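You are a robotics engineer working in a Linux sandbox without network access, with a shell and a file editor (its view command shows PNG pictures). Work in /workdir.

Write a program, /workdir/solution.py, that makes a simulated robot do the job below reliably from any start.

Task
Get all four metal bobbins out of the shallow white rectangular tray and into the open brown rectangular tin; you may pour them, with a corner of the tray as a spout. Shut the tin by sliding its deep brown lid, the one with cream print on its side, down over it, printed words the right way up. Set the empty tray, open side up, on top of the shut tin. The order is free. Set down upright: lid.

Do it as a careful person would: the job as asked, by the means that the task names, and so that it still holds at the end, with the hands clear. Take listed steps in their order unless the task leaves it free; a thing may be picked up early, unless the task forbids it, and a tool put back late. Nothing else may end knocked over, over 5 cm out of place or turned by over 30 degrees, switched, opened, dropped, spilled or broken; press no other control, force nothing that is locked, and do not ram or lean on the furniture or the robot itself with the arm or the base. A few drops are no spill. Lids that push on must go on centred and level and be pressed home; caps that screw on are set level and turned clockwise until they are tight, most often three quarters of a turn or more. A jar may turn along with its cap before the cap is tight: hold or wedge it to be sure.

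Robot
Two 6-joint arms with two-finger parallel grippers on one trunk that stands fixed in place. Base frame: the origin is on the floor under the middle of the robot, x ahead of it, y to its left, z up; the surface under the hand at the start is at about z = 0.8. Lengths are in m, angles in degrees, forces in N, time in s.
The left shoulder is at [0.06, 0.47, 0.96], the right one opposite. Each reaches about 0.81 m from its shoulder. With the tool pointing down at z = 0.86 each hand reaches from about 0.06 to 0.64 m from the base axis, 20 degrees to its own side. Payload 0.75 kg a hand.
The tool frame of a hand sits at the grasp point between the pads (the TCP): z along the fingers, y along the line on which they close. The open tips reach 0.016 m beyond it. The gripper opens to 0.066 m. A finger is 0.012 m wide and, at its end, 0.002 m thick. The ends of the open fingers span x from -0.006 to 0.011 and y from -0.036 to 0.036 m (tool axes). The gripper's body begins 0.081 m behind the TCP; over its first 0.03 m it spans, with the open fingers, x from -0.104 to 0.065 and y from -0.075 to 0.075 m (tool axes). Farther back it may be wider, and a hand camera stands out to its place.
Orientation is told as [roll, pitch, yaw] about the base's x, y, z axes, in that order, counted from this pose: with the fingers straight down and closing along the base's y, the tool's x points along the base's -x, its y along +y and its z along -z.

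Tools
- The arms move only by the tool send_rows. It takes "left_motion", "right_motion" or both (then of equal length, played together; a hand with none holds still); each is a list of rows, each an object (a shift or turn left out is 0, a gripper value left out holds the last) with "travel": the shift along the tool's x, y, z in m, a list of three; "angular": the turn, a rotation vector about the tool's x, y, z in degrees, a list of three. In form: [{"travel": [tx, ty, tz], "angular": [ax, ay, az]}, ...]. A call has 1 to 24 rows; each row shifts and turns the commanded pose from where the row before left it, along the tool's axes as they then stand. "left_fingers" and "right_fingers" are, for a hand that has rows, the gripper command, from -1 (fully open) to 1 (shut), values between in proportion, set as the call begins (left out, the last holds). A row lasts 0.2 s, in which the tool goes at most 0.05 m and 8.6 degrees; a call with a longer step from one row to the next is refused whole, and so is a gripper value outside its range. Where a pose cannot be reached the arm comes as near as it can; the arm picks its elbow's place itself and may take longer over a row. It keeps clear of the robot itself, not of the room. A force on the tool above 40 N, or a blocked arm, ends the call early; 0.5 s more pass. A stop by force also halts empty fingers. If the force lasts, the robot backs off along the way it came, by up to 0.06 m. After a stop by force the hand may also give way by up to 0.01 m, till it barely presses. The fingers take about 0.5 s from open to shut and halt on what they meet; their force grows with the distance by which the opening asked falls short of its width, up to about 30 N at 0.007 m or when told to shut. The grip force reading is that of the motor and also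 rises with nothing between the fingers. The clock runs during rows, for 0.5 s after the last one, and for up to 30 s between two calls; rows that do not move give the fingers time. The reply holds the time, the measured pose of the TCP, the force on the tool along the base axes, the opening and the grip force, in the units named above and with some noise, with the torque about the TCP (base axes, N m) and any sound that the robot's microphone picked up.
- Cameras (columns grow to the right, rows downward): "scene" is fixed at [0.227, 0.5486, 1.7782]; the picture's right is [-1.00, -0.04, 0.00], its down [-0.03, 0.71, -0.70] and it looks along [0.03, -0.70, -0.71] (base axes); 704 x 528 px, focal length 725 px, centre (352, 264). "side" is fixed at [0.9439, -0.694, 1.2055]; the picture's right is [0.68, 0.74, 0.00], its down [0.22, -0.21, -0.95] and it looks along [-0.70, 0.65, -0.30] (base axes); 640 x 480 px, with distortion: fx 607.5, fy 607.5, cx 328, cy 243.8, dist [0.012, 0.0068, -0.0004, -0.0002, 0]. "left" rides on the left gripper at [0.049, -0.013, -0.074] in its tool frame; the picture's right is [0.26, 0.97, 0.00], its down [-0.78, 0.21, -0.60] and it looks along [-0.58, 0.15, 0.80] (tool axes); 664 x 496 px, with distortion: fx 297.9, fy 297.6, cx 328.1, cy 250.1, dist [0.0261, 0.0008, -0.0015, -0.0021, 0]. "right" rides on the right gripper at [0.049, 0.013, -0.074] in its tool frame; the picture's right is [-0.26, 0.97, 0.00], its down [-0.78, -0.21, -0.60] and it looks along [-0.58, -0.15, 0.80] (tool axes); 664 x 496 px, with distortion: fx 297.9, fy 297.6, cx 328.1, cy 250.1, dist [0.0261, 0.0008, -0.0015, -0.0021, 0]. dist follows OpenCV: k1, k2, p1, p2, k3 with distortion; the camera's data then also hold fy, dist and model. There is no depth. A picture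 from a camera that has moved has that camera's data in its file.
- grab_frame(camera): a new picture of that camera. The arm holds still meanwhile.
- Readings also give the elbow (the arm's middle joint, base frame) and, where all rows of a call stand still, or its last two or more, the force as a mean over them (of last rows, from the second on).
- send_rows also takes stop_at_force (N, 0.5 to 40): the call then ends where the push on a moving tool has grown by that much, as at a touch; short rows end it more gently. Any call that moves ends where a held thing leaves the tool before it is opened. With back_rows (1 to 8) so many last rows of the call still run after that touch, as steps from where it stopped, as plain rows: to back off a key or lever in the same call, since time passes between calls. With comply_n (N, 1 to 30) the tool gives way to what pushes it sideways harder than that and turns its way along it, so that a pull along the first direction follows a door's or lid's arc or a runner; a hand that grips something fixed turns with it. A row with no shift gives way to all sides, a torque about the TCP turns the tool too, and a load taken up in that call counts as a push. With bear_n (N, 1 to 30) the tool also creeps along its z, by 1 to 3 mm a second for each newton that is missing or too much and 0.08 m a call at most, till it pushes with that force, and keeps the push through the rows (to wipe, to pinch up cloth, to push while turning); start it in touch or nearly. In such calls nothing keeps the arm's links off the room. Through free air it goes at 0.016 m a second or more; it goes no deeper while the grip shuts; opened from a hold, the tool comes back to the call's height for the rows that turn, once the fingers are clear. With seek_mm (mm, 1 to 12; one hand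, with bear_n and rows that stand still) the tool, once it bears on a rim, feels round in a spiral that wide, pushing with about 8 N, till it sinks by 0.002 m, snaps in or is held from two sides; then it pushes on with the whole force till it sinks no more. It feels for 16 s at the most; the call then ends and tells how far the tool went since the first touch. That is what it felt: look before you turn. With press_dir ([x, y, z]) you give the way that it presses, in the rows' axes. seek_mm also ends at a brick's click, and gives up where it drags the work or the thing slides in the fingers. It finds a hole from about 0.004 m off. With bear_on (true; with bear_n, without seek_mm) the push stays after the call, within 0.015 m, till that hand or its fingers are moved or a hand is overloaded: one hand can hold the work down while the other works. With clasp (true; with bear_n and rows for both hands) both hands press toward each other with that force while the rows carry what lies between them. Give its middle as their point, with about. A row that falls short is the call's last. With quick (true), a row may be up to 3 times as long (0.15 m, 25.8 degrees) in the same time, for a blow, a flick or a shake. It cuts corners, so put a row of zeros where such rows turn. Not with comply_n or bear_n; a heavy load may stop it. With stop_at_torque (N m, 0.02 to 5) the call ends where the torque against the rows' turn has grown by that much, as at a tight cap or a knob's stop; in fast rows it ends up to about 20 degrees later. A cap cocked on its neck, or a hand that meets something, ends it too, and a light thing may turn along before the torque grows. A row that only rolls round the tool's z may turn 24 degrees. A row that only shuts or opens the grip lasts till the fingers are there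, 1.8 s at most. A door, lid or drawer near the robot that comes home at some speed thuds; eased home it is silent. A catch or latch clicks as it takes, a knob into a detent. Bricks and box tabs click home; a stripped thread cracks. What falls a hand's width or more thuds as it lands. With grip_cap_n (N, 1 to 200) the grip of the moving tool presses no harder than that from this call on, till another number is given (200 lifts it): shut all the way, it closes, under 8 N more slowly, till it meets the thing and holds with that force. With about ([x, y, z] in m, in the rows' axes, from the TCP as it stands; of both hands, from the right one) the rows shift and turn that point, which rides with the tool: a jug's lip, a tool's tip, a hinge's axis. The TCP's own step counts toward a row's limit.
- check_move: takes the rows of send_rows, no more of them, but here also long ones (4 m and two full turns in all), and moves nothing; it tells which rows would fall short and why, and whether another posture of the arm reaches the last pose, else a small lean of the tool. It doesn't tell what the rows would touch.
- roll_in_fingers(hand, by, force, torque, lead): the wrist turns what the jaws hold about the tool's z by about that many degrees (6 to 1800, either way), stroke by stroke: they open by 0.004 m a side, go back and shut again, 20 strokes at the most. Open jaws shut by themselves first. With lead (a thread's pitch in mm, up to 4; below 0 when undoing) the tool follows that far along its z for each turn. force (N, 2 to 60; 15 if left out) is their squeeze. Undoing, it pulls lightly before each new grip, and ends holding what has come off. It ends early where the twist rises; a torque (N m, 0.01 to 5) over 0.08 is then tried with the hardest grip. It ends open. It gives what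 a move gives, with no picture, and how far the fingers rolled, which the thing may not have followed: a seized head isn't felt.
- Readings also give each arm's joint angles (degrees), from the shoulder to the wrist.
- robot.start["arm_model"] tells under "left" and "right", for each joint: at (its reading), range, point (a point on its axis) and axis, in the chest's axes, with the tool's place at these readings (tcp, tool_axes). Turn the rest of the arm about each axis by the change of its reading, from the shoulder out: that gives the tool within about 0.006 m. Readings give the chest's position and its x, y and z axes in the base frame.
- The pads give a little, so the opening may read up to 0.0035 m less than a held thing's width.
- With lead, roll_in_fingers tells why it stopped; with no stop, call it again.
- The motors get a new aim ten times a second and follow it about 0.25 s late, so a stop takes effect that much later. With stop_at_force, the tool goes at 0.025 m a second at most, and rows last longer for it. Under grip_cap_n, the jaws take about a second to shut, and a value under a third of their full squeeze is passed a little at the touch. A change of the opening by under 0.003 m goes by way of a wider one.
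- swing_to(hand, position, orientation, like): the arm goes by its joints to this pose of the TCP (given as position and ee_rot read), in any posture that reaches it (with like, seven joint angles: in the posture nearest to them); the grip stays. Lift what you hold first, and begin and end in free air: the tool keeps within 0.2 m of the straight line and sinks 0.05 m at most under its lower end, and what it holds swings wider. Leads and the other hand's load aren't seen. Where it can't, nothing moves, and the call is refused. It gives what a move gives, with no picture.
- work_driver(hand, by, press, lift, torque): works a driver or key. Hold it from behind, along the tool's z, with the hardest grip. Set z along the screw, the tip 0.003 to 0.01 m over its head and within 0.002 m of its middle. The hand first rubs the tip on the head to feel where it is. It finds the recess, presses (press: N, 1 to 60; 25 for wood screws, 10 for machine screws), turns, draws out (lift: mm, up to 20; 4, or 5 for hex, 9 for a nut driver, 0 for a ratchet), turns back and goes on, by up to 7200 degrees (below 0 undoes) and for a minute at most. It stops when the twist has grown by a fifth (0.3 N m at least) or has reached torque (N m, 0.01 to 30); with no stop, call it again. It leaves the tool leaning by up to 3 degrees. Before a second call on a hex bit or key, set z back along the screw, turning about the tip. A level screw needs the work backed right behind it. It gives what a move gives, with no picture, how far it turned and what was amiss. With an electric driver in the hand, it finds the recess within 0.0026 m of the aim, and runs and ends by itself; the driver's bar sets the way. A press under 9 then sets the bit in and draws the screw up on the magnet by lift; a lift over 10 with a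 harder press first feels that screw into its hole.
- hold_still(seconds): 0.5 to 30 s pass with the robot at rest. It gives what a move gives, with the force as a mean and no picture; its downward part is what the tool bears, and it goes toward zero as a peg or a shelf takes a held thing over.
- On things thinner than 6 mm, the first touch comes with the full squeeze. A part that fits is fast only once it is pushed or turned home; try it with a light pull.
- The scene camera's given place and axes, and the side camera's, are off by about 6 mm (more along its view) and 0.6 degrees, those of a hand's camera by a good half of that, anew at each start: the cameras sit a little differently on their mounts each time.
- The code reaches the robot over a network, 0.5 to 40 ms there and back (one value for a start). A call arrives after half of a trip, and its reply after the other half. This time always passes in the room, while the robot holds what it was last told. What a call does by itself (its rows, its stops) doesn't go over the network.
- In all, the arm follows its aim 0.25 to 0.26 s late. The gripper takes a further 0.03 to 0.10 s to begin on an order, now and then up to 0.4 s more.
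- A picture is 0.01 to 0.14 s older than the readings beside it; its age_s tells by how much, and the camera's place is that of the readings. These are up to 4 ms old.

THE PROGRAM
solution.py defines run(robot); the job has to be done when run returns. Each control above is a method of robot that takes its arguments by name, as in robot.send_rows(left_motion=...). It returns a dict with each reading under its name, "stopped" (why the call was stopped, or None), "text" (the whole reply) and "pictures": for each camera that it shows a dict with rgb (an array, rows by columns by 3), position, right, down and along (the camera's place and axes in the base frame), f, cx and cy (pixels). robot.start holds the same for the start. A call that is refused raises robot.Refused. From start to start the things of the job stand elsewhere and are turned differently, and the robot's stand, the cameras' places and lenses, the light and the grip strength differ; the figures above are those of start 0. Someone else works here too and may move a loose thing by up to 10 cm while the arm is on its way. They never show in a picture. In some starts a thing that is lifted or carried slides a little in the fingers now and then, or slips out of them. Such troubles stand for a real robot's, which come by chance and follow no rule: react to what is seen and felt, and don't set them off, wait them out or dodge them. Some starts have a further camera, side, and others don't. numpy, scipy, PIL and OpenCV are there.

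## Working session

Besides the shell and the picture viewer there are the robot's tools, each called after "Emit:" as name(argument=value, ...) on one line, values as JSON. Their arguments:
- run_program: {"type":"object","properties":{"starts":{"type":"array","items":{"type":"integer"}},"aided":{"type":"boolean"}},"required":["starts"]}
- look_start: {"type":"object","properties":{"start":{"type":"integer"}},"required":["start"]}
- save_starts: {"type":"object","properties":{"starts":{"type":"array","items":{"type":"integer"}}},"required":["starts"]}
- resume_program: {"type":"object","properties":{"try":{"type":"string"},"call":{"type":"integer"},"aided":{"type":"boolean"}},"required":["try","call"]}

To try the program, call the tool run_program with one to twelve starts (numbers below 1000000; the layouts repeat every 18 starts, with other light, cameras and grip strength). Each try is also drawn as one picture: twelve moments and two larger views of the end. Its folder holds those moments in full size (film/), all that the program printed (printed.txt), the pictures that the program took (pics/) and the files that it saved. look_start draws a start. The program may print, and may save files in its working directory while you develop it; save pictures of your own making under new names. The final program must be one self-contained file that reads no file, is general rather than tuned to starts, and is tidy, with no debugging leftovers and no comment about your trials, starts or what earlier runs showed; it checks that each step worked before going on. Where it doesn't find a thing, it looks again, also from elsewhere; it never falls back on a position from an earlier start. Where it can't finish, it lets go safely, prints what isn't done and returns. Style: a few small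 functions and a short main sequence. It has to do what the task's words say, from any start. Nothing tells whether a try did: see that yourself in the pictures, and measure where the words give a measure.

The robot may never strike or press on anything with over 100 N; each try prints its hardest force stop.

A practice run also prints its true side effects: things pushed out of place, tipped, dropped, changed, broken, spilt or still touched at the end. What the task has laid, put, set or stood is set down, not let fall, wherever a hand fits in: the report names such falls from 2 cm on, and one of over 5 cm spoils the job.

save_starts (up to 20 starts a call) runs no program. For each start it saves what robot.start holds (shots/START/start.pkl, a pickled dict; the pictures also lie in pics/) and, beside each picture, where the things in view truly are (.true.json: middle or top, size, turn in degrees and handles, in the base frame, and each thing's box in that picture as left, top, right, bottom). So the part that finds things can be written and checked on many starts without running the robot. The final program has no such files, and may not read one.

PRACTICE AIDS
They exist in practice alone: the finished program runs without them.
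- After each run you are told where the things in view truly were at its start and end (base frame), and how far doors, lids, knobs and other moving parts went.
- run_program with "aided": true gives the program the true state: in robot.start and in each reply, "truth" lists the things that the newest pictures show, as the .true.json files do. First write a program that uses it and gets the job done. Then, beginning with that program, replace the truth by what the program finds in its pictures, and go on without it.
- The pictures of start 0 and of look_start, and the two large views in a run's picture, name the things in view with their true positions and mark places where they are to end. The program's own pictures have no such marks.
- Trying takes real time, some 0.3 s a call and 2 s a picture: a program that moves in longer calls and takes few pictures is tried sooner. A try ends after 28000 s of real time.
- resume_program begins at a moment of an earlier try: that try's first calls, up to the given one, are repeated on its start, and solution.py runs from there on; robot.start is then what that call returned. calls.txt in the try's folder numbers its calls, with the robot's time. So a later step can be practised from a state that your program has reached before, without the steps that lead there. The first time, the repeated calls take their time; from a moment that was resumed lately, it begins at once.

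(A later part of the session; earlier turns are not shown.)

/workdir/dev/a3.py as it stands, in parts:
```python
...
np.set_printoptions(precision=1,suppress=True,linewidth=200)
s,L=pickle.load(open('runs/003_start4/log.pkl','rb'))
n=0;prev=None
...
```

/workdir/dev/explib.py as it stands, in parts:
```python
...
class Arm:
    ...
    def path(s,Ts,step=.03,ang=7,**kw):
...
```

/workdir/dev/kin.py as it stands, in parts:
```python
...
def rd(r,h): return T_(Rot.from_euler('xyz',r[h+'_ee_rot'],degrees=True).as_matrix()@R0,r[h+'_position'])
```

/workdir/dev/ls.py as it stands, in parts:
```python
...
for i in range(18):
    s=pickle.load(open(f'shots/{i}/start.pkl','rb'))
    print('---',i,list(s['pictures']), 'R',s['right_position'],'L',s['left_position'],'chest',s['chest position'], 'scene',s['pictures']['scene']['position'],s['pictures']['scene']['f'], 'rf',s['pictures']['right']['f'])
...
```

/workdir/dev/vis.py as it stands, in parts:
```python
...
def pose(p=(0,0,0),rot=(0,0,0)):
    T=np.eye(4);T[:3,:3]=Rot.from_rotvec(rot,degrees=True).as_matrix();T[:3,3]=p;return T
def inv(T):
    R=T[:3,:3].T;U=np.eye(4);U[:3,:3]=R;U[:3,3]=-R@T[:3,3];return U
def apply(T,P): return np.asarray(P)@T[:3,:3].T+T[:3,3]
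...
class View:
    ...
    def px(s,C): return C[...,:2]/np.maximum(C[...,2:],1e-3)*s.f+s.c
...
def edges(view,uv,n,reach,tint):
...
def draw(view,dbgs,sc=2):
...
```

View /tmp/a.png

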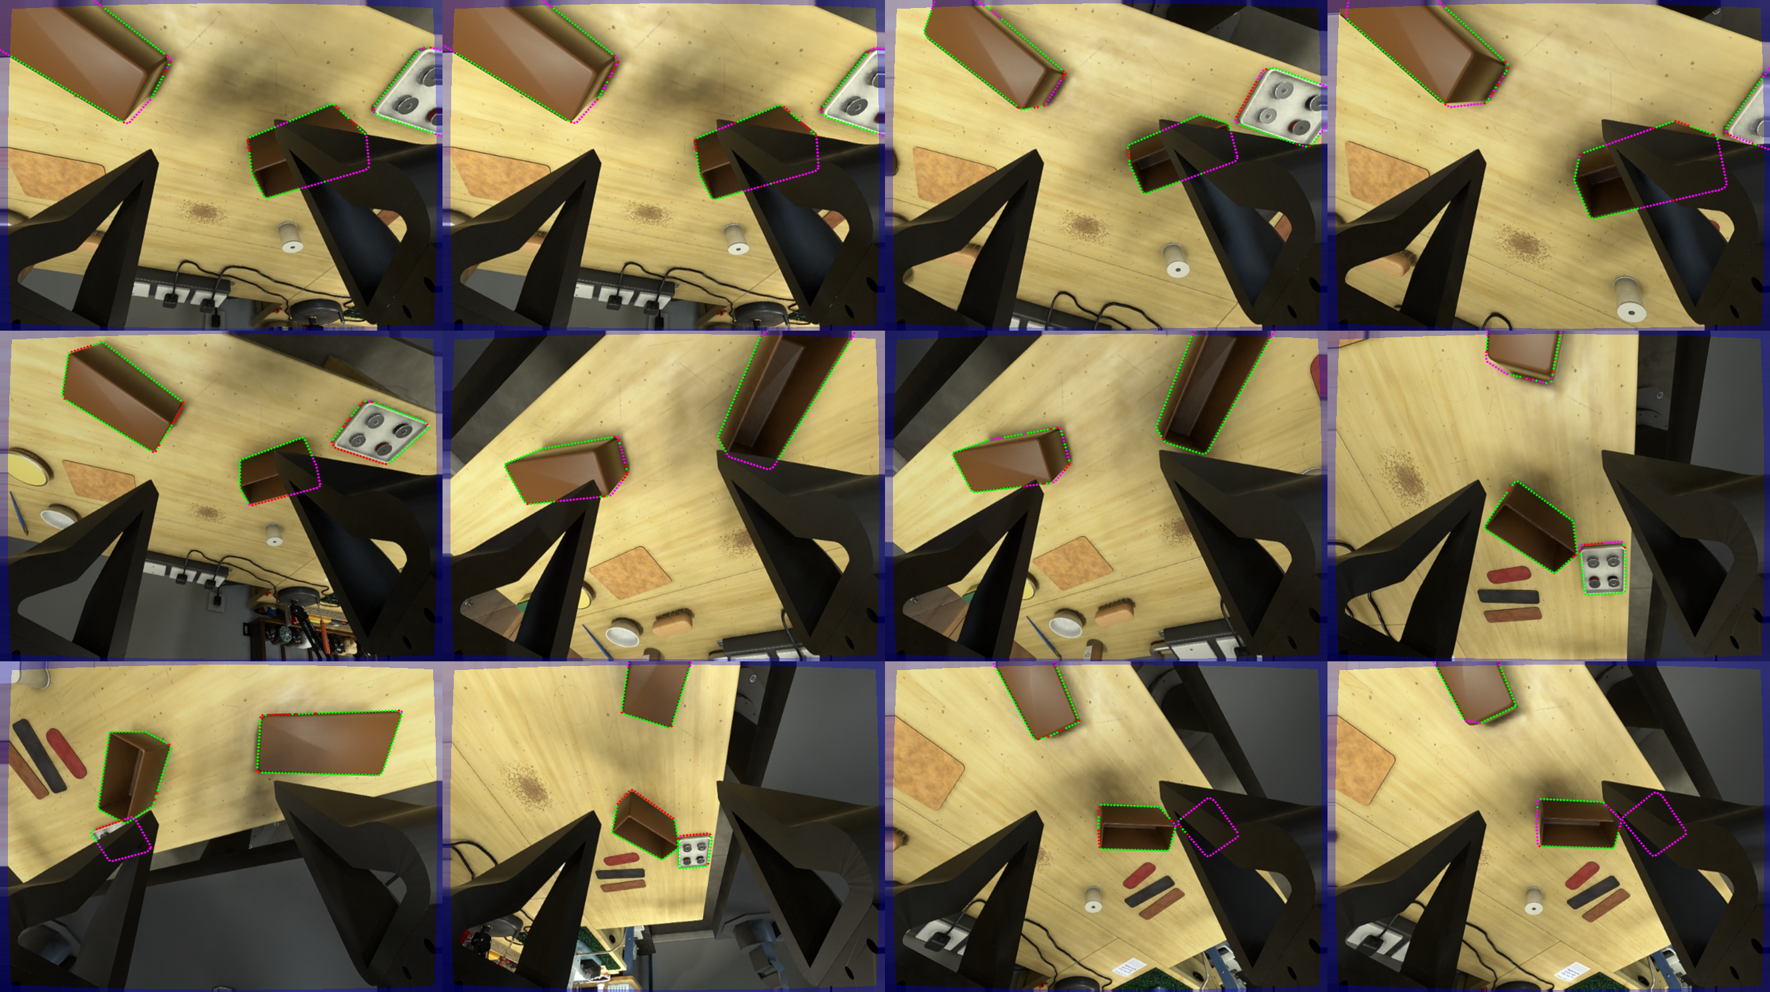

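```bash
cd /workdir; cat > dev/a5.py <<'E'
import pickle,sys;sys.path.insert(0,'dev')
from kin import *
from vis import *
from PIL import Image,ImageDraw
s,L=pickle.load(open('runs/003_start12/log.pkl','rb'))
ims=[]
for e in L:
    if e[0]=='snap' and e[3]=='finger':
        v=View(e[2]['pictures'][e[1]]);print(e[1],e[4][e[1]+'_width'],(inv(rd(e[4],e[1]))@v.T).round(4)[:3].tolist())
        im=Image.fromarray((255*(v.rgb/255)**.6).astype(np.uint8));d=ImageDraw.Draw(im)
        for x in range(0,664,50):
            for y in range(0,496,50): d.ellipse((x-1,y-1,x+1,y+1),fill=(255,0,0))
        ims.append(np.array(im))
Image.fromarray(np.vstack([np.hstack([ims[0],ims[2],ims[3]]),np.hstack([ims[10],ims[7],ims[8]])])).save('/tmp/a.png')
E
python3 dev/a5.py
```

```text
left 0.066 [[0.2562, -0.7758, -0.5766, 0.0491], [0.9666, 0.2053, 0.1532, -0.0128], [-0.0004, -0.5966, 0.8025, -0.0745]]
left 0.0501 [[0.2558, -0.7762, -0.5763, 0.049], [0.9667, 0.205, 0.153, -0.0128], [-0.0006, -0.5963, 0.8028, -0.0745]]
left 0.0328 [[0.256, -0.7762, -0.5762, 0.049], [0.9667, 0.2051, 0.1531, -0.0129], [-0.0006, -0.5962, 0.8029, -0.0746]]
left 0.0202 [[0.2562, -0.7762, -0.5761, 0.049], [0.9666, 0.2053, 0.1531, -0.0128], [-0.0006, -0.5961, 0.8029, -0.0745]]
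left 0.0001 [[0.2564, -0.7762, -0.576, 0.0491], [0.9666, 0.2055, 0.1532, -0.0129], [-0.0005, -0.5961, 0.8029, -0.0746]]
left 0.066 [[0.2549, -0.7764, -0.5764, 0.0489], [0.967, 0.204, 0.1529, -0.013], [-0.0011, -0.5963, 0.8027, -0.0745]]
right 0.0497 [[-0.2575, -0.7752, -0.5769, 0.0484], [0.9663, -0.2068, -0.1534, 0.0133], [-0.0004, -0.597, 0.8023, -0.074]]
right 0.033 [[-0.2568, -0.7757, -0.5765, 0.0484], [0.9665, -0.2061, -0.1532, 0.0129], [0.0, -0.5965, 0.8026, -0.0741]]
right 0.02 [[-0.2568, -0.7753, -0.577, 0.0485], [0.9665, -0.2066, -0.1525, 0.0129], [-0.001, -0.5968, 0.8024, -0.074]]
right 0.0 [[-0.2568, -0.775, -0.5774, 0.0485], [0.9665, -0.207, -0.1519, 0.0127], [-0.0018, -0.597, 0.8022, -0.074]]
right 0.0659 [[-0.2568, -0.7751, -0.5773, 0.0484], [0.9665, -0.2071, -0.1519, 0.0128], [-0.0018, -0.5969, 0.8023, -0.0741]]
```

View /tmp/a.png

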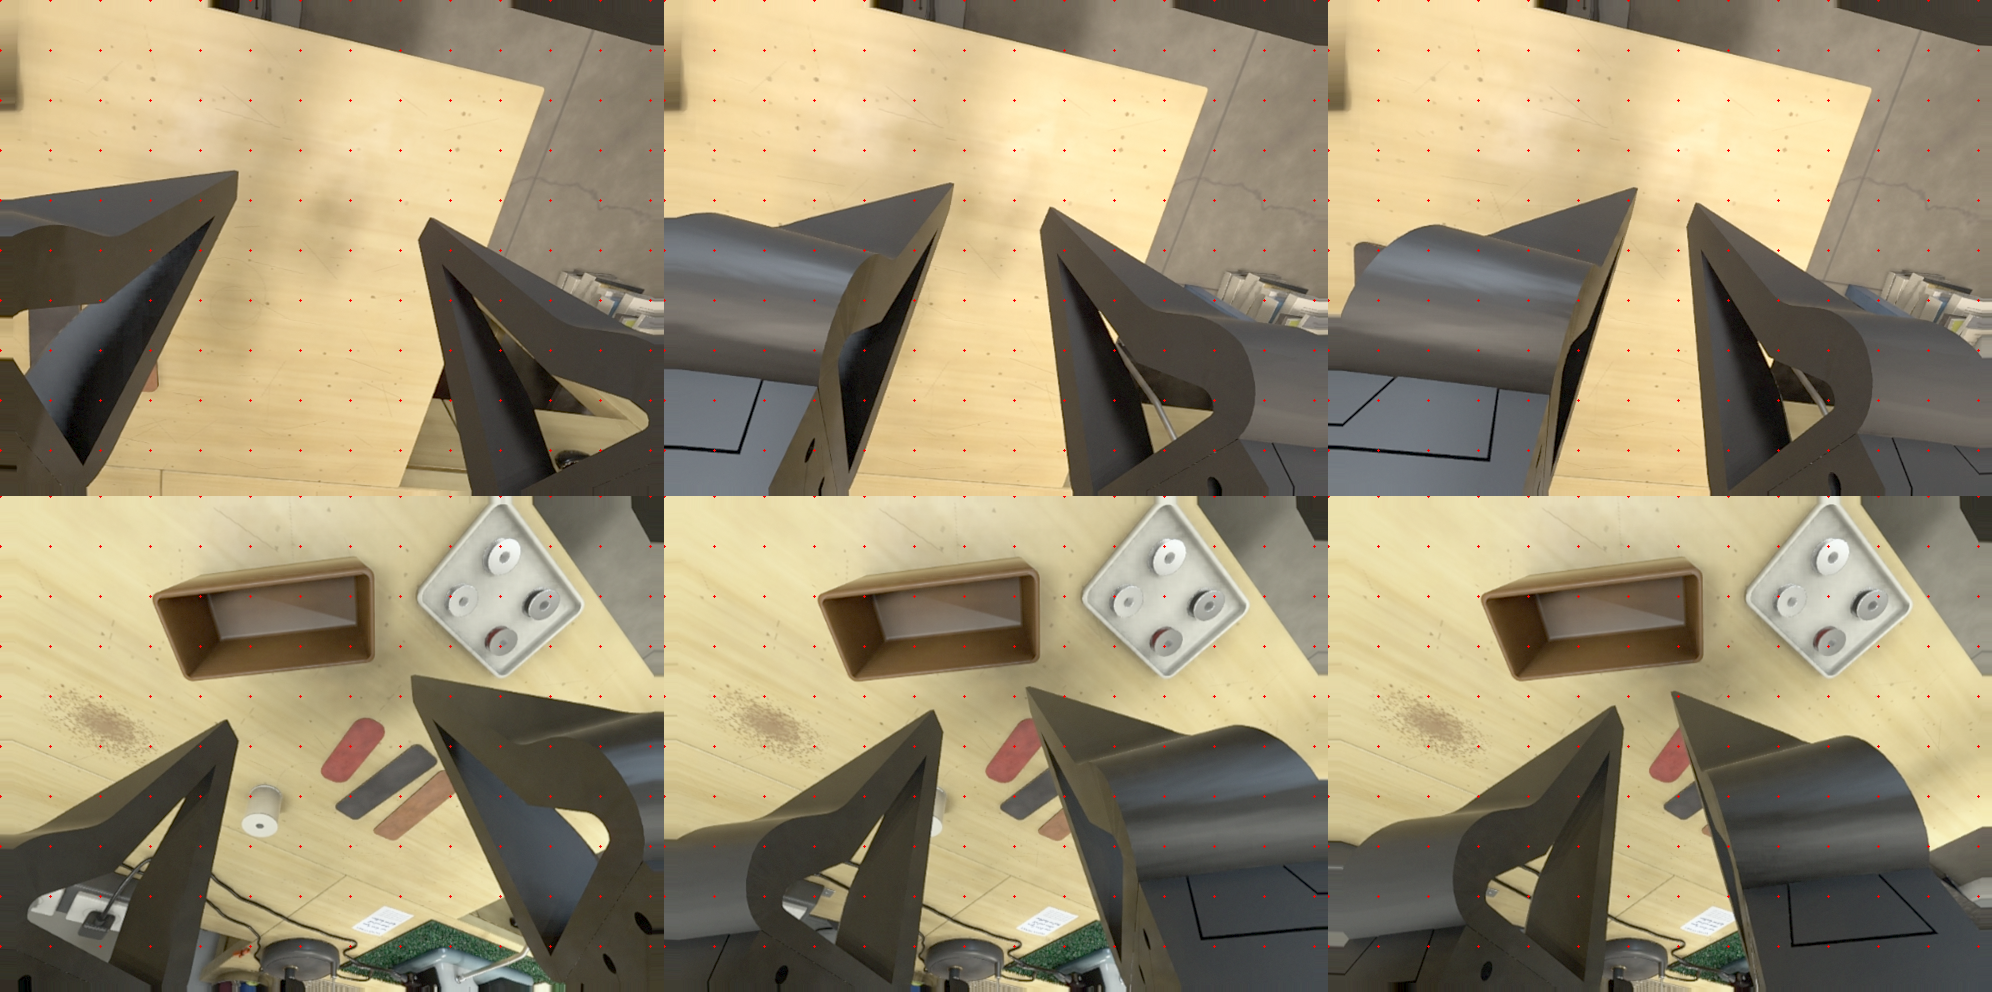

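```bash
cd /workdir; cat > dev/a6.py <<'E'
import pickle,sys;sys.path.insert(0,'dev')
from kin import *
from vis import *
from scipy.optimize import least_squares
from PIL import Image
np.set_printoptions(precision=2,suppress=True,linewidth=200)
data=[] # (key,view,M0,width)
for run in ('runs/003_start12','runs/003_start4'):
    s,L=pickle.load(open(run+'/log.pkl','rb'))
    for e in L:
        if e[0]=='snap' and e[3]=='finger' and e[4][e[1]+'_width']>.01:
            v=View(e[2]['pictures'][e[1]]);data.append(((int(run.split('start')[1]),e[1]),v,inv(rd(e[4],e[1]))@v.T,e[4][e[1]+'_width']))
for i in range(18):
    s=pickle.load(open(f'shots/{i}/start.pkl','rb'))
    for h in('left','right'):
        v=View(s['pictures'][h]);data.append(((i,h),v,inv(rd(s,h))@v.T,s[h+'_width']))
keys=sorted({d[0] for d in data})
for h in('left','right'): print(h,'given mount mean/sd',np.mean([d[2][:3,3] for d in data if d[0][1]==h],0)*1e3,np.std([d[2][:3,3] for d in data if d[0][1]==h],0)*1e3)
def poly(p,w,sg):
    xa,ya,zt,xb,xc,xd,yd,y0=p
    Q=np.array([[xd,yd,-.02],[xa,ya,zt],[xa,0,zt],[xb,0,zt],[xc,0,-.04]]);Q[:,1]=sg*(Q[:,1]+w/2+y0);return Q
p=np.array([.005,.002,.016,-.005,-.012,.02,.015,0])
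v,M=data[0][1],data[0][2]
obs={.066:[((236,171),(238,198),(90,485),(30,200)),((430,218),(419,240),(473,490),(600,305))],.0328:[((289,183),(287,208),(185,490),(118,226)),((387,207),(376,231),(414,490),(540,310))]}
def ld(a,b,x): d=b-a;return (d[0]*(x[1]-a[1])-d[1]*(x[0]-a[0]))/np.linalg.norm(d)
def res(x):
    r=[]
    for w,fs in obs.items():
        for sg,(A,B,C,D) in zip((-1,1),fs):
            u=v.px(apply(inv(pose(x[8:11])@M),poly(x[:8],w,sg)))
            r+=[*(u[1]-A),*(u[3]-B),ld(u[3],u[4],C),ld(u[1],u[0],D)]
    return np.r_[r,x[8:]/.002,x[7]/.0002]
o=least_squares(res,np.r_[p,0,0,0],x_scale=1e-3);p=o.x[:8];print(o.x*1e3,o.fun)
DARK=np.array([-.35,-.35,-.1],np.float32)
def pts(p,w):
    P=[];D=[]
    for sg in(-1,1):
        Q=poly(p,w,sg)
        for a,b,n,s in((1,0,14,1),(2,3,5,-1),(3,4,14,-1)):
            t=np.linspace(.08,.92,n)[:,None] if n>5 else np.linspace(.2,.8,n)[:,None]
            P.append(Q[a]+(Q[b]-Q[a])*t);D.append(np.tile((Q[b]-Q[a])*s*sg,(n,1)))
    return np.vstack(P),np.vstack(D)
X=np.zeros((len(keys),6))
def mount(M,x): return pose(x[:3])@M@pose((0,0,0),x[3:])
for it,reach in enumerate((20,14,8,5,3,3,2.5,2.5)):
    meas=[]
    for k,v,M,w in data:
        P,D=pts(p,w);W=inv(mount(M,X[keys.index(k)]));uv=v.px(apply(W,P));d=v.px(apply(W,P+D*.01))-uv;d/=np.linalg.norm(d,axis=1)[:,None];n=np.c_[d[:,1],-d[:,0]]
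        off,wt,seen=edges(v,uv,n,reach,DARK);meas.append((uv+off[:,None]*n,n,wt))
    def res(x):
        q=x[:8];Y=x[8:].reshape(-1,6);r=[]
        for (k,v,M,w),(t,n,wt) in zip(data,meas):
            r.append(np.sum((v.px(apply(inv(mount(M,Y[keys.index(k)])),pts(q,w)[0]))-t)*n,1)*wt)
        return np.r_[np.concatenate(r),(Y/[.002,.002,.002,.25,.25,.25]).ravel()*.4]
    sp=np.zeros((66*len(data)+X.size,8+X.size));sp[:66*len(data),:8]=1
    for i,d in enumerate(data): j=keys.index(d[0]);sp[66*i:66*i+66,8+6*j:14+6*j]=1
    sp[66*len(data):,8:]=np.eye(X.size)
    o=least_squares(res,np.r_[p,X.ravel()],loss='cauchy',f_scale=max(.5,reach/5),jac_sparsity=sp,x_scale=np.r_[[1e-3]*8,np.tile([1e-3]*3+[.2]*3,len(keys))],max_nfev=30,diff_step=None)
    p=o.x[:8];X=o.x[8:].reshape(-1,6);r=o.fun[:66*len(data)].reshape(len(data),66)
    print(reach,p*1e3,np.median(abs(r[r!=0])),(r!=0).mean())
for i,k in enumerate(keys):
    j=[a for a,d in enumerate(data) if d[0]==k];print(k,X[i]*[1e3,1e3,1e3,1,1,1],((r[j]!=0)&(abs(r[j])<.7)).mean().round(2))
for h in('left','right'): Y=X[[k[1]==h for k in keys]]*[1e3,1e3,1e3,1,1,1];print(h,Y.mean(0),Y.std(0))
print(np.median(r,0))
E
time python3 dev/a6.py
```

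```text
left given mount mean/sd [ 48.64 -12.84 -74.66] [0.26 0.12 0.14]
right given mount mean/sd [ 48.53  12.87 -74.03] [0.17 0.2  0.13]
[  6.03  -1.19  17.71  -4.04 -12.72  14.97  11.95   2.05  -0.    -1.25   0.  ] [ -2.21  -1.18  -9.97  -1.55   1.09  -4.19  -3.38  -1.41  -1.46  -0.26   8.9   -7.11  -4.16  -0.8  -10.55  -0.49  16.5    2.44  -4.09  -1.01   0.01  -0.75  -7.45   4.34  -0.    -0.62   0.    10.23]
20 [  6.07  -1.07  20.33  -4.48 -14.5   15.89  11.44   2.04] 1.8414111401092264 0.9694163860830527
14 [  6.59  -1.43  20.22  -4.31 -15.06  15.98  12.37   1.96] 1.100556661420676 0.9562289562289562
8 [  6.63  -1.51  20.5   -4.2  -15.32  15.98  12.81   1.92] 0.8172472415497697 0.9130190796857464
5 [  6.69  -1.58  20.43  -4.05 -15.63  15.93  13.12   1.94] 0.6394150992162788 0.8465207631874299
3 [  6.79  -1.57  20.35  -3.87 -15.85  15.86  13.43   1.91] 0.45579023776286504 0.7457912457912458
3 [  6.9   -1.55  20.17  -3.75 -16.03  15.77  13.75   1.9 ] 0.3925290038932532 0.7413019079685746
2.5 [  6.91  -1.53  20.12  -3.8  -16.04  15.75  13.93   1.89] 0.3363686849407382 0.7118406285072951
2.5 [  6.93  -1.51  20.05  -3.81 -16.09  15.71  14.12   1.88] 0.3339175287049603 0.7095959595959596
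(0, 'left') [ 1.03 -0.61  0.38  0.08 -0.06 -0.03] 0.53
(0, 'right') [ 0.19 -2.08 -2.25 -0.09 -0.15  0.07] 0.73
(1, 'left') [ 1.04 -1.7   1.57  0.17 -0.14 -0.13] 0.55
(1, 'right') [-0.58  1.89 -0.15 -0.02  0.16 -0.04] 0.48
(2, 'left') [-1.52  0.2  -0.17 -0.1  -0.06 -0.01] 0.29
(2, 'right') [-3.13  0.79  0.25 -0.1   0.13  0.  ] 0.12
(3, 'left') [-1.3   2.03 -0.23 -0.09  0.08 -0.08] 0.59
(3, 'right') [-1.26  0.35 -1.36 -0.11  0.07 -0.01] 0.61
(4, 'left') [ 3.94  0.63 -4.11  0.26 -0.09 -0.28] 0.48
(4, 'right') [-2.15 -0.62 -1.43 -0.05  0.18  0.01] 0.46
(5, 'left') [-3.25  1.58 -0.04 -0.18  0.03  0.  ] 0.23
(5, 'right') [2.12 3.22 2.23 0.2  0.22 0.02] 0.5
(6, 'left') [ 0.88  1.04  0.45  0.09  0.06 -0.24] 0.58
(6, 'right') [ 1.31 -1.83  1.02  0.15 -0.14  0.13] 0.73
(7, 'left') [ 1.45  0.38 -0.16  0.07  0.02 -0.04] 0.56
(7, 'right') [ 0.91  0.38  0.21  0.02  0.08 -0.16] 0.52
(8, 'left') [-0.79  0.11  0.21 -0.01 -0.08 -0.09] 0.48
(8, 'right') [-1.53  0.18  0.37 -0.03  0.08  0.17] 0.68
(9, 'left') [-2.47  0.87  0.15 -0.14 -0.03 -0.03] 0.38
(9, 'right') [ 1.96 -0.99  1.27  0.15 -0.08  0.04] 0.27
(10, 'left') [-0.8   2.   -0.33 -0.11  0.11  0.02] 0.5
(10, 'right') [ 0.58 -1.03 -0.8   0.02 -0.02  0.17] 0.65
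(11, 'left') [-2.93 -2.57 -0.13 -0.1  -0.25  0.05] 0.17
(11, 'right') [-0.85 -2.12 -1.67 -0.11 -0.07  0.03] 0.77
(12, 'left') [ 1.32 -1.92 -0.96  0.16 -0.26 -0.05] 0.52
(12, 'right') [ 4.25  3.   -1.3   0.16  0.16 -0.22] 0.54
(13, 'left') [-4.27 -0.24  0.45 -0.14 -0.13 -0.13] 0.74
(13, 'right') [-0.09 -0.97 -0.09 -0.04 -0.03  0.05] 0.42
(14, 'left') [-1.2  -0.45 -0.31 -0.05 -0.11 -0.03] 0.33
(14, 'right') [-0.15 -1.73 -0.35 -0.   -0.04  0.17] 0.73
(15, 'left') [ 3.73 -0.63  1.01  0.21 -0.03 -0.04] 0.77
(15, 'right') [-0.28 -2.   -0.32 -0.06 -0.08  0.04] 0.29
(16, 'left') [ 1.86  1.02 -0.05  0.06  0.04  0.11] 0.52
(16, 'right') [-0.74  1.73 -0.09 -0.01  0.14  0.17] 0.67
(17, 'left') [-0.39  2.75 -0.93 -0.11  0.17 -0.09] 0.42
(17, 'right') [1.75 1.42 0.88 0.13 0.12 0.14] 0.77
left [-0.2   0.25 -0.18  0.   -0.04 -0.06] [2.23 1.39 1.12 0.13 0.11 0.09]
right [ 0.13 -0.02 -0.2   0.01  0.04  0.04] [1.7  1.69 1.11 0.1  0.11 0.11]
[ 0.26  0.   -0.07  0.   -0.04  0.    0.    0.    0.    0.    0.    0.    0.    0.    0.    0.    0.    0.    0.    0.   -0.06 -0.05 -0.    0.    0.06  0.03  0.03  0.    0.    0.    0.    0.    0.
  0.13  0.    0.    0.    0.    0.    0.    0.    0.01  0.02  0.09  0.03  0.04  0.07  0.    0.    0.    0.    0.    0.    0.    0.    0.    0.    0.06  0.04  0.    0.09  0.    0.    0.    0.    0.  ]
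real	2m20.791s
user	2m19.837s
sys	0m1.415s
```

```bash
cd /workdir; python3 - <<'E'
s=open('dev/a6.py').read()
head=s[:s.index('def poly')]
open('dev/a6.py','w').write(head+'''
def poly(p,w,sg):
    q=p[:13] if sg<0 else p[13:]
    Q=np.array([[q[0],q[1],-.02],q[2:5],q[5:8],q[8:11],[q[11],q[12],-.04]]);Q[:,1]=sg*(Q[:,1]+w/2);return Q
p0=np.tile([.016,.015,.006,.002,.016,.006,0,.016,-.005,0,.016,-.012,0],2);p=p0.copy()
v,M=data[0][1],data[0][2]
obs={.066:[((236,171),(238,198),(90,485),(30,200)),((430,218),(419,240),(473,490),(600,305))],.0328:[((289,183),(287,208),(185,490),(118,226)),((387,207),(376,231),(414,490),(540,310))]}
def ld(a,b,x): d=b-a;return (d[0]*(x[1]-a[1])-d[1]*(x[0]-a[0]))/np.linalg.norm(d)
def res(x):
    r=[]
    for w,fs in obs.items():
        for sg,(A,B,C,D) in zip((-1,1),fs):
            u=v.px(apply(inv(M),poly(x,w,sg)))
            r+=[*(u[2]-A),*(u[3]-B),ld(u[3],u[4],C),ld(u[1],u[0],D),ld(u[1],u[0],A)*.5]
    return np.r_[r,(x-p0)/.005]
o=least_squares(res,p,x_scale=1e-3);p=o.x;print(p.reshape(2,-1)*1e3,o.fun[:28])
DARK=np.array([-.35,-.35,-.1],np.float32)
def pts(p,w):
    P=[];D=[]
    for sg in(-1,1):
        Q=poly(p,w,sg)
        for a,b,n,s in((1,0,14,1),(2,3,5,-1),(3,4,14,-1)):
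            t=np.linspace(.08,.92,n)[:,None] if n>5 else np.linspace(.2,.8,n)[:,None]
            P.append(Q[a]+(Q[b]-Q[a])*t);D.append(np.tile((Q[b]-Q[a])*s*sg,(n,1)))
    return np.vstack(P),np.vstack(D)
X=np.zeros((len(keys),6));SX=np.array([.002,.002,.002,.25,.25,.25])
def mount(M,x): return pose(x[:3])@M@pose((0,0,0),x[3:])
for it,reach in enumerate((25,20,14,10,8,5,5,3,3,2.5,2.5,2.5)):
    Js=[];Rs=[];Ws=[];dbg=[]
    for k,v,M,w in data:
        j=keys.index(k);P,D=pts(p,w);W=inv(mount(M,X[j]));uv=v.px(apply(W,P));d=v.px(apply(W,P+D*.01))-uv;d/=np.linalg.norm(d,axis=1)[:,None];n=np.c_[d[:,1],-d[:,0]]
        off,wt,seen=edges(v,uv,n,reach,DARK);J=np.zeros((66,26+X.size))
        for a,e in enumerate(np.eye(26)*1e-5): J[:,a]=np.sum((v.px(apply(W,pts(p+e,w)[0]))-uv)*n,1)/1e-5
        for a,e in enumerate(np.diag(SX*.01)): J[:,26+6*j+a]=np.sum((v.px(apply(inv(mount(M,X[j]+e)),P))-uv)*n,1)/e.sum()
        Js.append(J);Rs.append(off);Ws.append(wt);dbg.append(dict(uv=uv,w=wt,good=abs(off)<.7))
    J=np.vstack(Js);off=np.concatenate(Rs);wt=np.concatenate(Ws);sig=np.r_[[.002 if reach<6 else .0003]*26,np.tile(SX,len(keys))];e0=np.r_[p*0 if reach>6 else p-p0,X.ravel()];x=sig*0;s=max(reach/5,.5)
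    for k in range(5):
        r=off-J@x;W=wt/(1+(r/(s*(3 if k<2 else 1)))**2)**2/s**2
        x=np.linalg.solve(J.T@(W[:,None]*J)+np.diag(sig**-2),J.T@(W*off)-e0/sig**2)
    p=p+x[:26];X=X+x[26:].reshape(-1,6);r=(r*(wt>0)).reshape(-1,66)
    print(reach,np.median(abs(r[r!=0])),(r!=0).mean())
print(p.reshape(2,-1)*1e3)
for i,k in enumerate(keys):
    j=[a for a,d in enumerate(data) if d[0]==k];print(k,X[i]*[1e3,1e3,1e3,1,1,1],((r[j]!=0)&(abs(r[j])<.7)).mean().round(2),end='; ')
for h in('left','right'): Y=X[[k[1]==h for k in keys]]*[1e3,1e3,1e3,1,1,1];print(h,Y.mean(0),Y.std(0))
print(np.median(r,0))
Image.fromarray(np.vstack([np.hstack([draw(data[i][1],[dbg[i]],1) for i in a]) for a in((0,2,3),(6,7,8))])).save('/tmp/a.png')
''')
E
time OMP_NUM_THREADS=1 python3 dev/a6.py
```

```text
left given mount mean/sd [ 48.64 -12.84 -74.66] [0.26 0.12 0.14]
right given mount mean/sd [ 48.53  12.87 -74.03] [0.17 0.2  0.13]
[[ 12.36  17.41   6.     0.49  15.27   7.34  -1.78  14.75  -2.7   -2.81  16.25 -21.21   2.93]
 [ 18.71   3.9    5.81   6.55  15.59   6.03   3.46  17.47  -2.25   2.14  14.36 -25.75  10.99]] [ 0.21 -0.36  0.07 -0.58 -0.26 -0.17  0.1   0.28 -0.22 -0.03  0.41  1.02 -0.35 -0.05 -0.25  0.37 -0.1   0.6   0.3   0.15 -0.1  -0.32  0.21 -0.05 -0.41 -1.    0.25  0.18]
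25 1.2571465063031724 0.9654882154882155
20 0.7434598322089574 0.9654882154882155
14 0.5552109555935436 0.9593153759820426
10 0.43447000844550226 0.9430415263748597
8 0.3397638254437546 0.9273288439955106
5 0.17225084630319742 0.8945005611672279
5 0.1633600184543751 0.8987093153759821
3 0.11850582053373127 0.8757014590347924
3 0.11151297930580809 0.8751402918069585
2.5 0.10437260880403462 0.8700897867564534
2.5 0.10219996604373703 0.8698092031425365
2.5 0.10179104610141407 0.872334455667789
[[ 15.66  17.25   8.31   1.52  16.26   6.01  -0.06  15.57  -1.3   -0.17  15.34 -21.3    5.38]
 [ 15.42  18.07   8.08   2.16  16.49   5.98   0.26  15.22  -1.48   0.34  15.4  -21.48   5.82]]
(0, 'left') [ 1.17 -0.37  1.45  0.    0.12  0.21] 0.71; (0, 'right') [ 1.5  -0.24 -5.49 -0.09 -0.47  0.33] 1.0; (1, 'left') [ 0.96 -1.56  2.77  0.22  0.15  0.04] 0.92; (1, 'right') [-1.87  0.69  2.99  0.02  0.01  0.02] 0.41; (2, 'left') [-1.68  0.28 -2.91 -0.24  0.01 -0.05] 0.91; (2, 'right') [-5.85  2.01  1.1  -0.05 -0.11 -0.23] 1.0; (3, 'left') [-1.07  2.72  0.3  -0.12 -0.02  0.02] 0.77; (3, 'right') [-2.24 -2.54  3.16 -0.05  0.47 -0.89] 0.76; (4, 'left') [ 4.6   1.14 -4.6   0.27 -0.26 -0.14] 0.86; (4, 'right') [-1.42 -0.32  1.1   0.02 -0.1  -0.32] 0.45; (5, 'left') [-3.69 -3.02  0.45  0.03 -0.02  0.13] 0.38; (5, 'right') [ 2.59  3.43  2.72  0.05  0.13 -0.1 ] 0.77; (6, 'left') [ 0.74  1.71  0.83  0.3   0.05 -0.17] 0.91; (6, 'right') [ 1.53 -1.74  0.98  0.3  -0.19  0.08] 0.94; (7, 'left') [ 5.02 -1.96 -6.49 -0.05 -0.05  0.24] 0.92; (7, 'right') [ 1.55 -0.99  1.88 -0.04  0.6  -0.92] 0.8; (8, 'left') [-0.59  0.68  0.88 -0.02 -0.09  0.09] 0.67; (8, 'right') [-1.52  0.21  0.78  0.12 -0.06  0.  ] 0.92; (9, 'left') [-2.8   1.08 -0.8  -0.17  0.13  0.01] 0.86; (9, 'right') [ 5.4  -2.8  -3.25 -0.18 -0.04 -0.07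] 0.71; (10, 'left') [ 0.17  2.08 -1.96 -0.17 -0.09 -0.23] 0.47; (10, 'right') [ 1.36 -0.58 -1.43 -0.1  -0.06  0.19] 0.94; (11, 'left') [-3.74 -2.21 -3.37 -0.2  -0.23  0.14] 0.82; (11, 'right') [-0.24 -1.49 -2.99 -0.01 -0.19  0.04] 1.0; (12, 'left') [ 1.79 -2.66 -0.96 -0.01  0.27  0.22] 0.83; (12, 'right') [ 5.67  4.6  -3.84  0.18 -0.14 -0.31] 0.78; (13, 'left') [-4.21 -0.03  1.28 -0.16  0.08  0.1 ] 0.98; (13, 'right') [-3.46 -4.34  9.18 -0.17 -0.18 -0.04] 0.95; (14, 'left') [-1.23 -0.56 -2.18 -0.12  0.08  0.12] 1.0; (14, 'right') [ 0.4  -1.66 -0.27 -0.11 -0.01  0.11] 1.0; (15, 'left') [ 4.57 -0.86  0.22  0.07  0.15  0.2 ] 1.0; (15, 'right') [ 0.4  -1.94  0.03 -0.15 -0.05 -0.1 ] 0.45; (16, 'left') [ 5.07 -1.5  -6.42  0.02  0.13  0.3 ] 0.97; (16, 'right') [-0.21  2.87 -1.25  0.09 -0.15  0.29] 0.91; (17, 'left') [-2.87  5.57  6.12 -0.28  0.23 -0.23] 0.95; (17, 'right') [ 2.29  1.56  1.72 -0.11  0.12  0.19] 1.0; left [ 0.12  0.03 -0.86 -0.04  0.04  0.06] [3.04 2.1  3.09 0.16 0.14 0.16]
right [ 0.33 -0.18  0.4  -0.02 -0.02 -0.1 ] [2.79 2.28 3.22 0.12 0.24 0.34]
[ 0.    0.   -0.   -0.02 -0.02 -0.01  0.    0.    0.    0.    0.    0.    0.    0.    0.    0.    0.    0.    0.    0.    0.01  0.04 -0.01 -0.01  0.    0.   -0.    0.   -0.01 -0.01 -0.01  0.04  0.
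  0.    0.    0.    0.    0.    0.    0.    0.    0.    0.    0.    0.    0.    0.    0.    0.    0.    0.    0.    0.    0.    0.02  0.   -0.01  0.   -0.   -0.02 -0.03  0.    0.    0.    0.    0.  ]
real	0m18.990s
user	0m17.770s
sys	0m1.516s
```

```bash
cd /workdir; sed -i 's/SX=np.array(\[.002,.002,.002,.25,.25,.25\])/SX=np.array([.004,.004,.005,.25,.25,.25])/; s/enumerate((25,20,14,10,8,5,5,3,3,2.5,2.5,2.5))/enumerate((25,25,20,20,14,14,10,10,8,5,5,3,3,2.5,2.5,2.5))/; s/^o=least_squares(res,p,x_scale=1e-3).*/p0=np.tile([15.5,17.6,8.2,1.8,16.4,6,.1,15.4,-1.4,.1,15.4,-21.4,5.6],2)*1e-3;p=p0.copy()/; s/for a in((0,2,3),(6,7,8))/for a in (np.argsort(((r!=0)\&(abs(r)<.7)).mean(1))[:3],(6,7,8))/' dev/a6.py; OMP_NUM_THREADS=1 python3 dev/a6.py | tail -8
```

```text
2.5 0.10914511382796108 0.909652076318743
2.5 0.10784968599354738 0.9090909090909091
[[ 15.63  17.74   8.31   1.79  16.42   6.     0.3   15.31  -1.25   0.21  15.17 -21.33   5.8 ]
 [ 15.57  17.46   8.27   1.59  16.32   6.01  -0.14  14.98  -1.15  -0.19  14.86 -21.2    5.37]]
(0, 'left') [ 1.27 -0.81  1.27 -0.    0.16  0.19] 0.71; (0, 'right') [ 1.54 -0.69 -5.58 -0.07 -0.45  0.28] 1.0; (1, 'left') [ 1.08 -1.97  2.57  0.21  0.17  0.01] 0.92; (1, 'right') [ 0.95  3.65 -4.68  0.15 -0.08  0.13] 0.71; (2, 'left') [-1.62 -0.19 -3.13 -0.22  0.07 -0.08] 0.89; (2, 'right') [-5.82  1.59  1.03 -0.03 -0.11 -0.3 ] 1.0; (3, 'left') [-0.99  2.36  0.08 -0.08 -0.01 -0.01] 0.76; (3, 'right') [-0.04  0.89 -4.18 -0.1   0.1   0.  ] 0.91; (4, 'left') [ 4.69  0.6  -4.77  0.26 -0.17 -0.18] 0.85; (4, 'right') [-1.64 -0.5  -1.24 -0.17 -0.16 -0.35] 0.75; (5, 'left') [-6.48 -0.07  8.01  0.01  0.07  0.17] 0.77; (5, 'right') [ 2.64  3.1   2.76  0.01  0.08 -0.15] 0.77; (6, 'left') [ 0.84  1.27  0.66  0.29  0.09 -0.2 ] 0.91; (6, 'right') [ 1.59 -2.17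  0.91  0.3  -0.18  0.03] 0.94; (7, 'left') [ 2.24 -0.39 -0.86 -0.04  0.23 -0.01] 0.65; (7, 'right') [ 1.62 -1.42  1.89 -0.06  0.61 -0.96] 0.8; (8, 'left') [-0.51  0.29  0.65  0.01 -0.07  0.07] 0.65; (8, 'right') [-1.5  -0.2   0.67  0.15 -0.07 -0.04] 0.92; (9, 'left') [-2.72  0.65 -1.02 -0.16  0.18 -0.02] 0.85; (9, 'right') [ 0.34 -0.16  6.47 -0.09 -0.01 -0.08] 0.48; (10, 'left') [-2.86  4.16  4.64 -0.08  0.05 -0.53] 0.89; (10, 'right') [ 1.4  -1.02 -1.52 -0.09 -0.04  0.15] 0.92; (11, 'left') [-3.69 -2.66 -3.64 -0.15 -0.16  0.11] 0.82; (11, 'right') [-0.19 -1.94 -3.1   0.01 -0.17 -0.01] 1.0; (12, 'left') [ 1.89 -3.14 -1.13 -0.02  0.33  0.2 ] 0.86; (12, 'right') [ 5.72  4.06 -3.92  0.2  -0.08 -0.35] 0.78; (13, 'left') [-4.14 -0.5   1.07 -0.14  0.15  0.07] 1.0; (13, 'right') [-3.39 -4.77  9.09 -0.17 -0.16 -0.08] 0.97; (14, 'left') [-1.17 -1.05 -2.39 -0.09  0.16  0.09] 0.98; (14, 'right') [ 0.44 -2.11 -0.38 -0.08  0.01  0.07] 1.0; (15, 'left') [1.97 1.37 6.25 0.   0.14 0.21] 0.61; (15, 'right') [-0.27 -2.43 -4.95 -0.21  0.07 -0.22] 0.98; (16, 'left') [ 3.1   2.36  0.87 -0.02 -0.64  1.12] 0.8; (16, 'right') [-0.18  2.48 -1.29  0.1  -0.17  0.23] 0.91; (17, 'left') [-2.76  5.19  5.95 -0.28  0.24 -0.27] 0.97; (17, 'right') [ 2.34  1.16  1.67 -0.11  0.12  0.15] 1.0; left [-0.55  0.42  0.84 -0.03  0.06  0.05] [2.82 2.1  3.44 0.15 0.21 0.32]
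right [ 0.31 -0.03 -0.35 -0.01 -0.04 -0.08] [2.41 2.3  3.83 0.14 0.21 0.28]
[ 0.    0.    0.    0.    0.   -0.01  0.    0.    0.    0.    0.    0.    0.    0.    0.    0.01 -0.    0.    0.    0.    0.03  0.02 -0.01 -0.01 -0.   -0.01 -0.01  0.    0.   -0.02 -0.01  0.04  0.
  0.    0.    0.    0.   -0.03  0.01  0.01  0.   -0.01  0.    0.    0.    0.    0.    0.    0.    0.    0.    0.    0.03 -0.02 -0.   -0.02 -0.   -0.01 -0.    0.   -0.04  0.   -0.04  0.    0.    0.  ]
```

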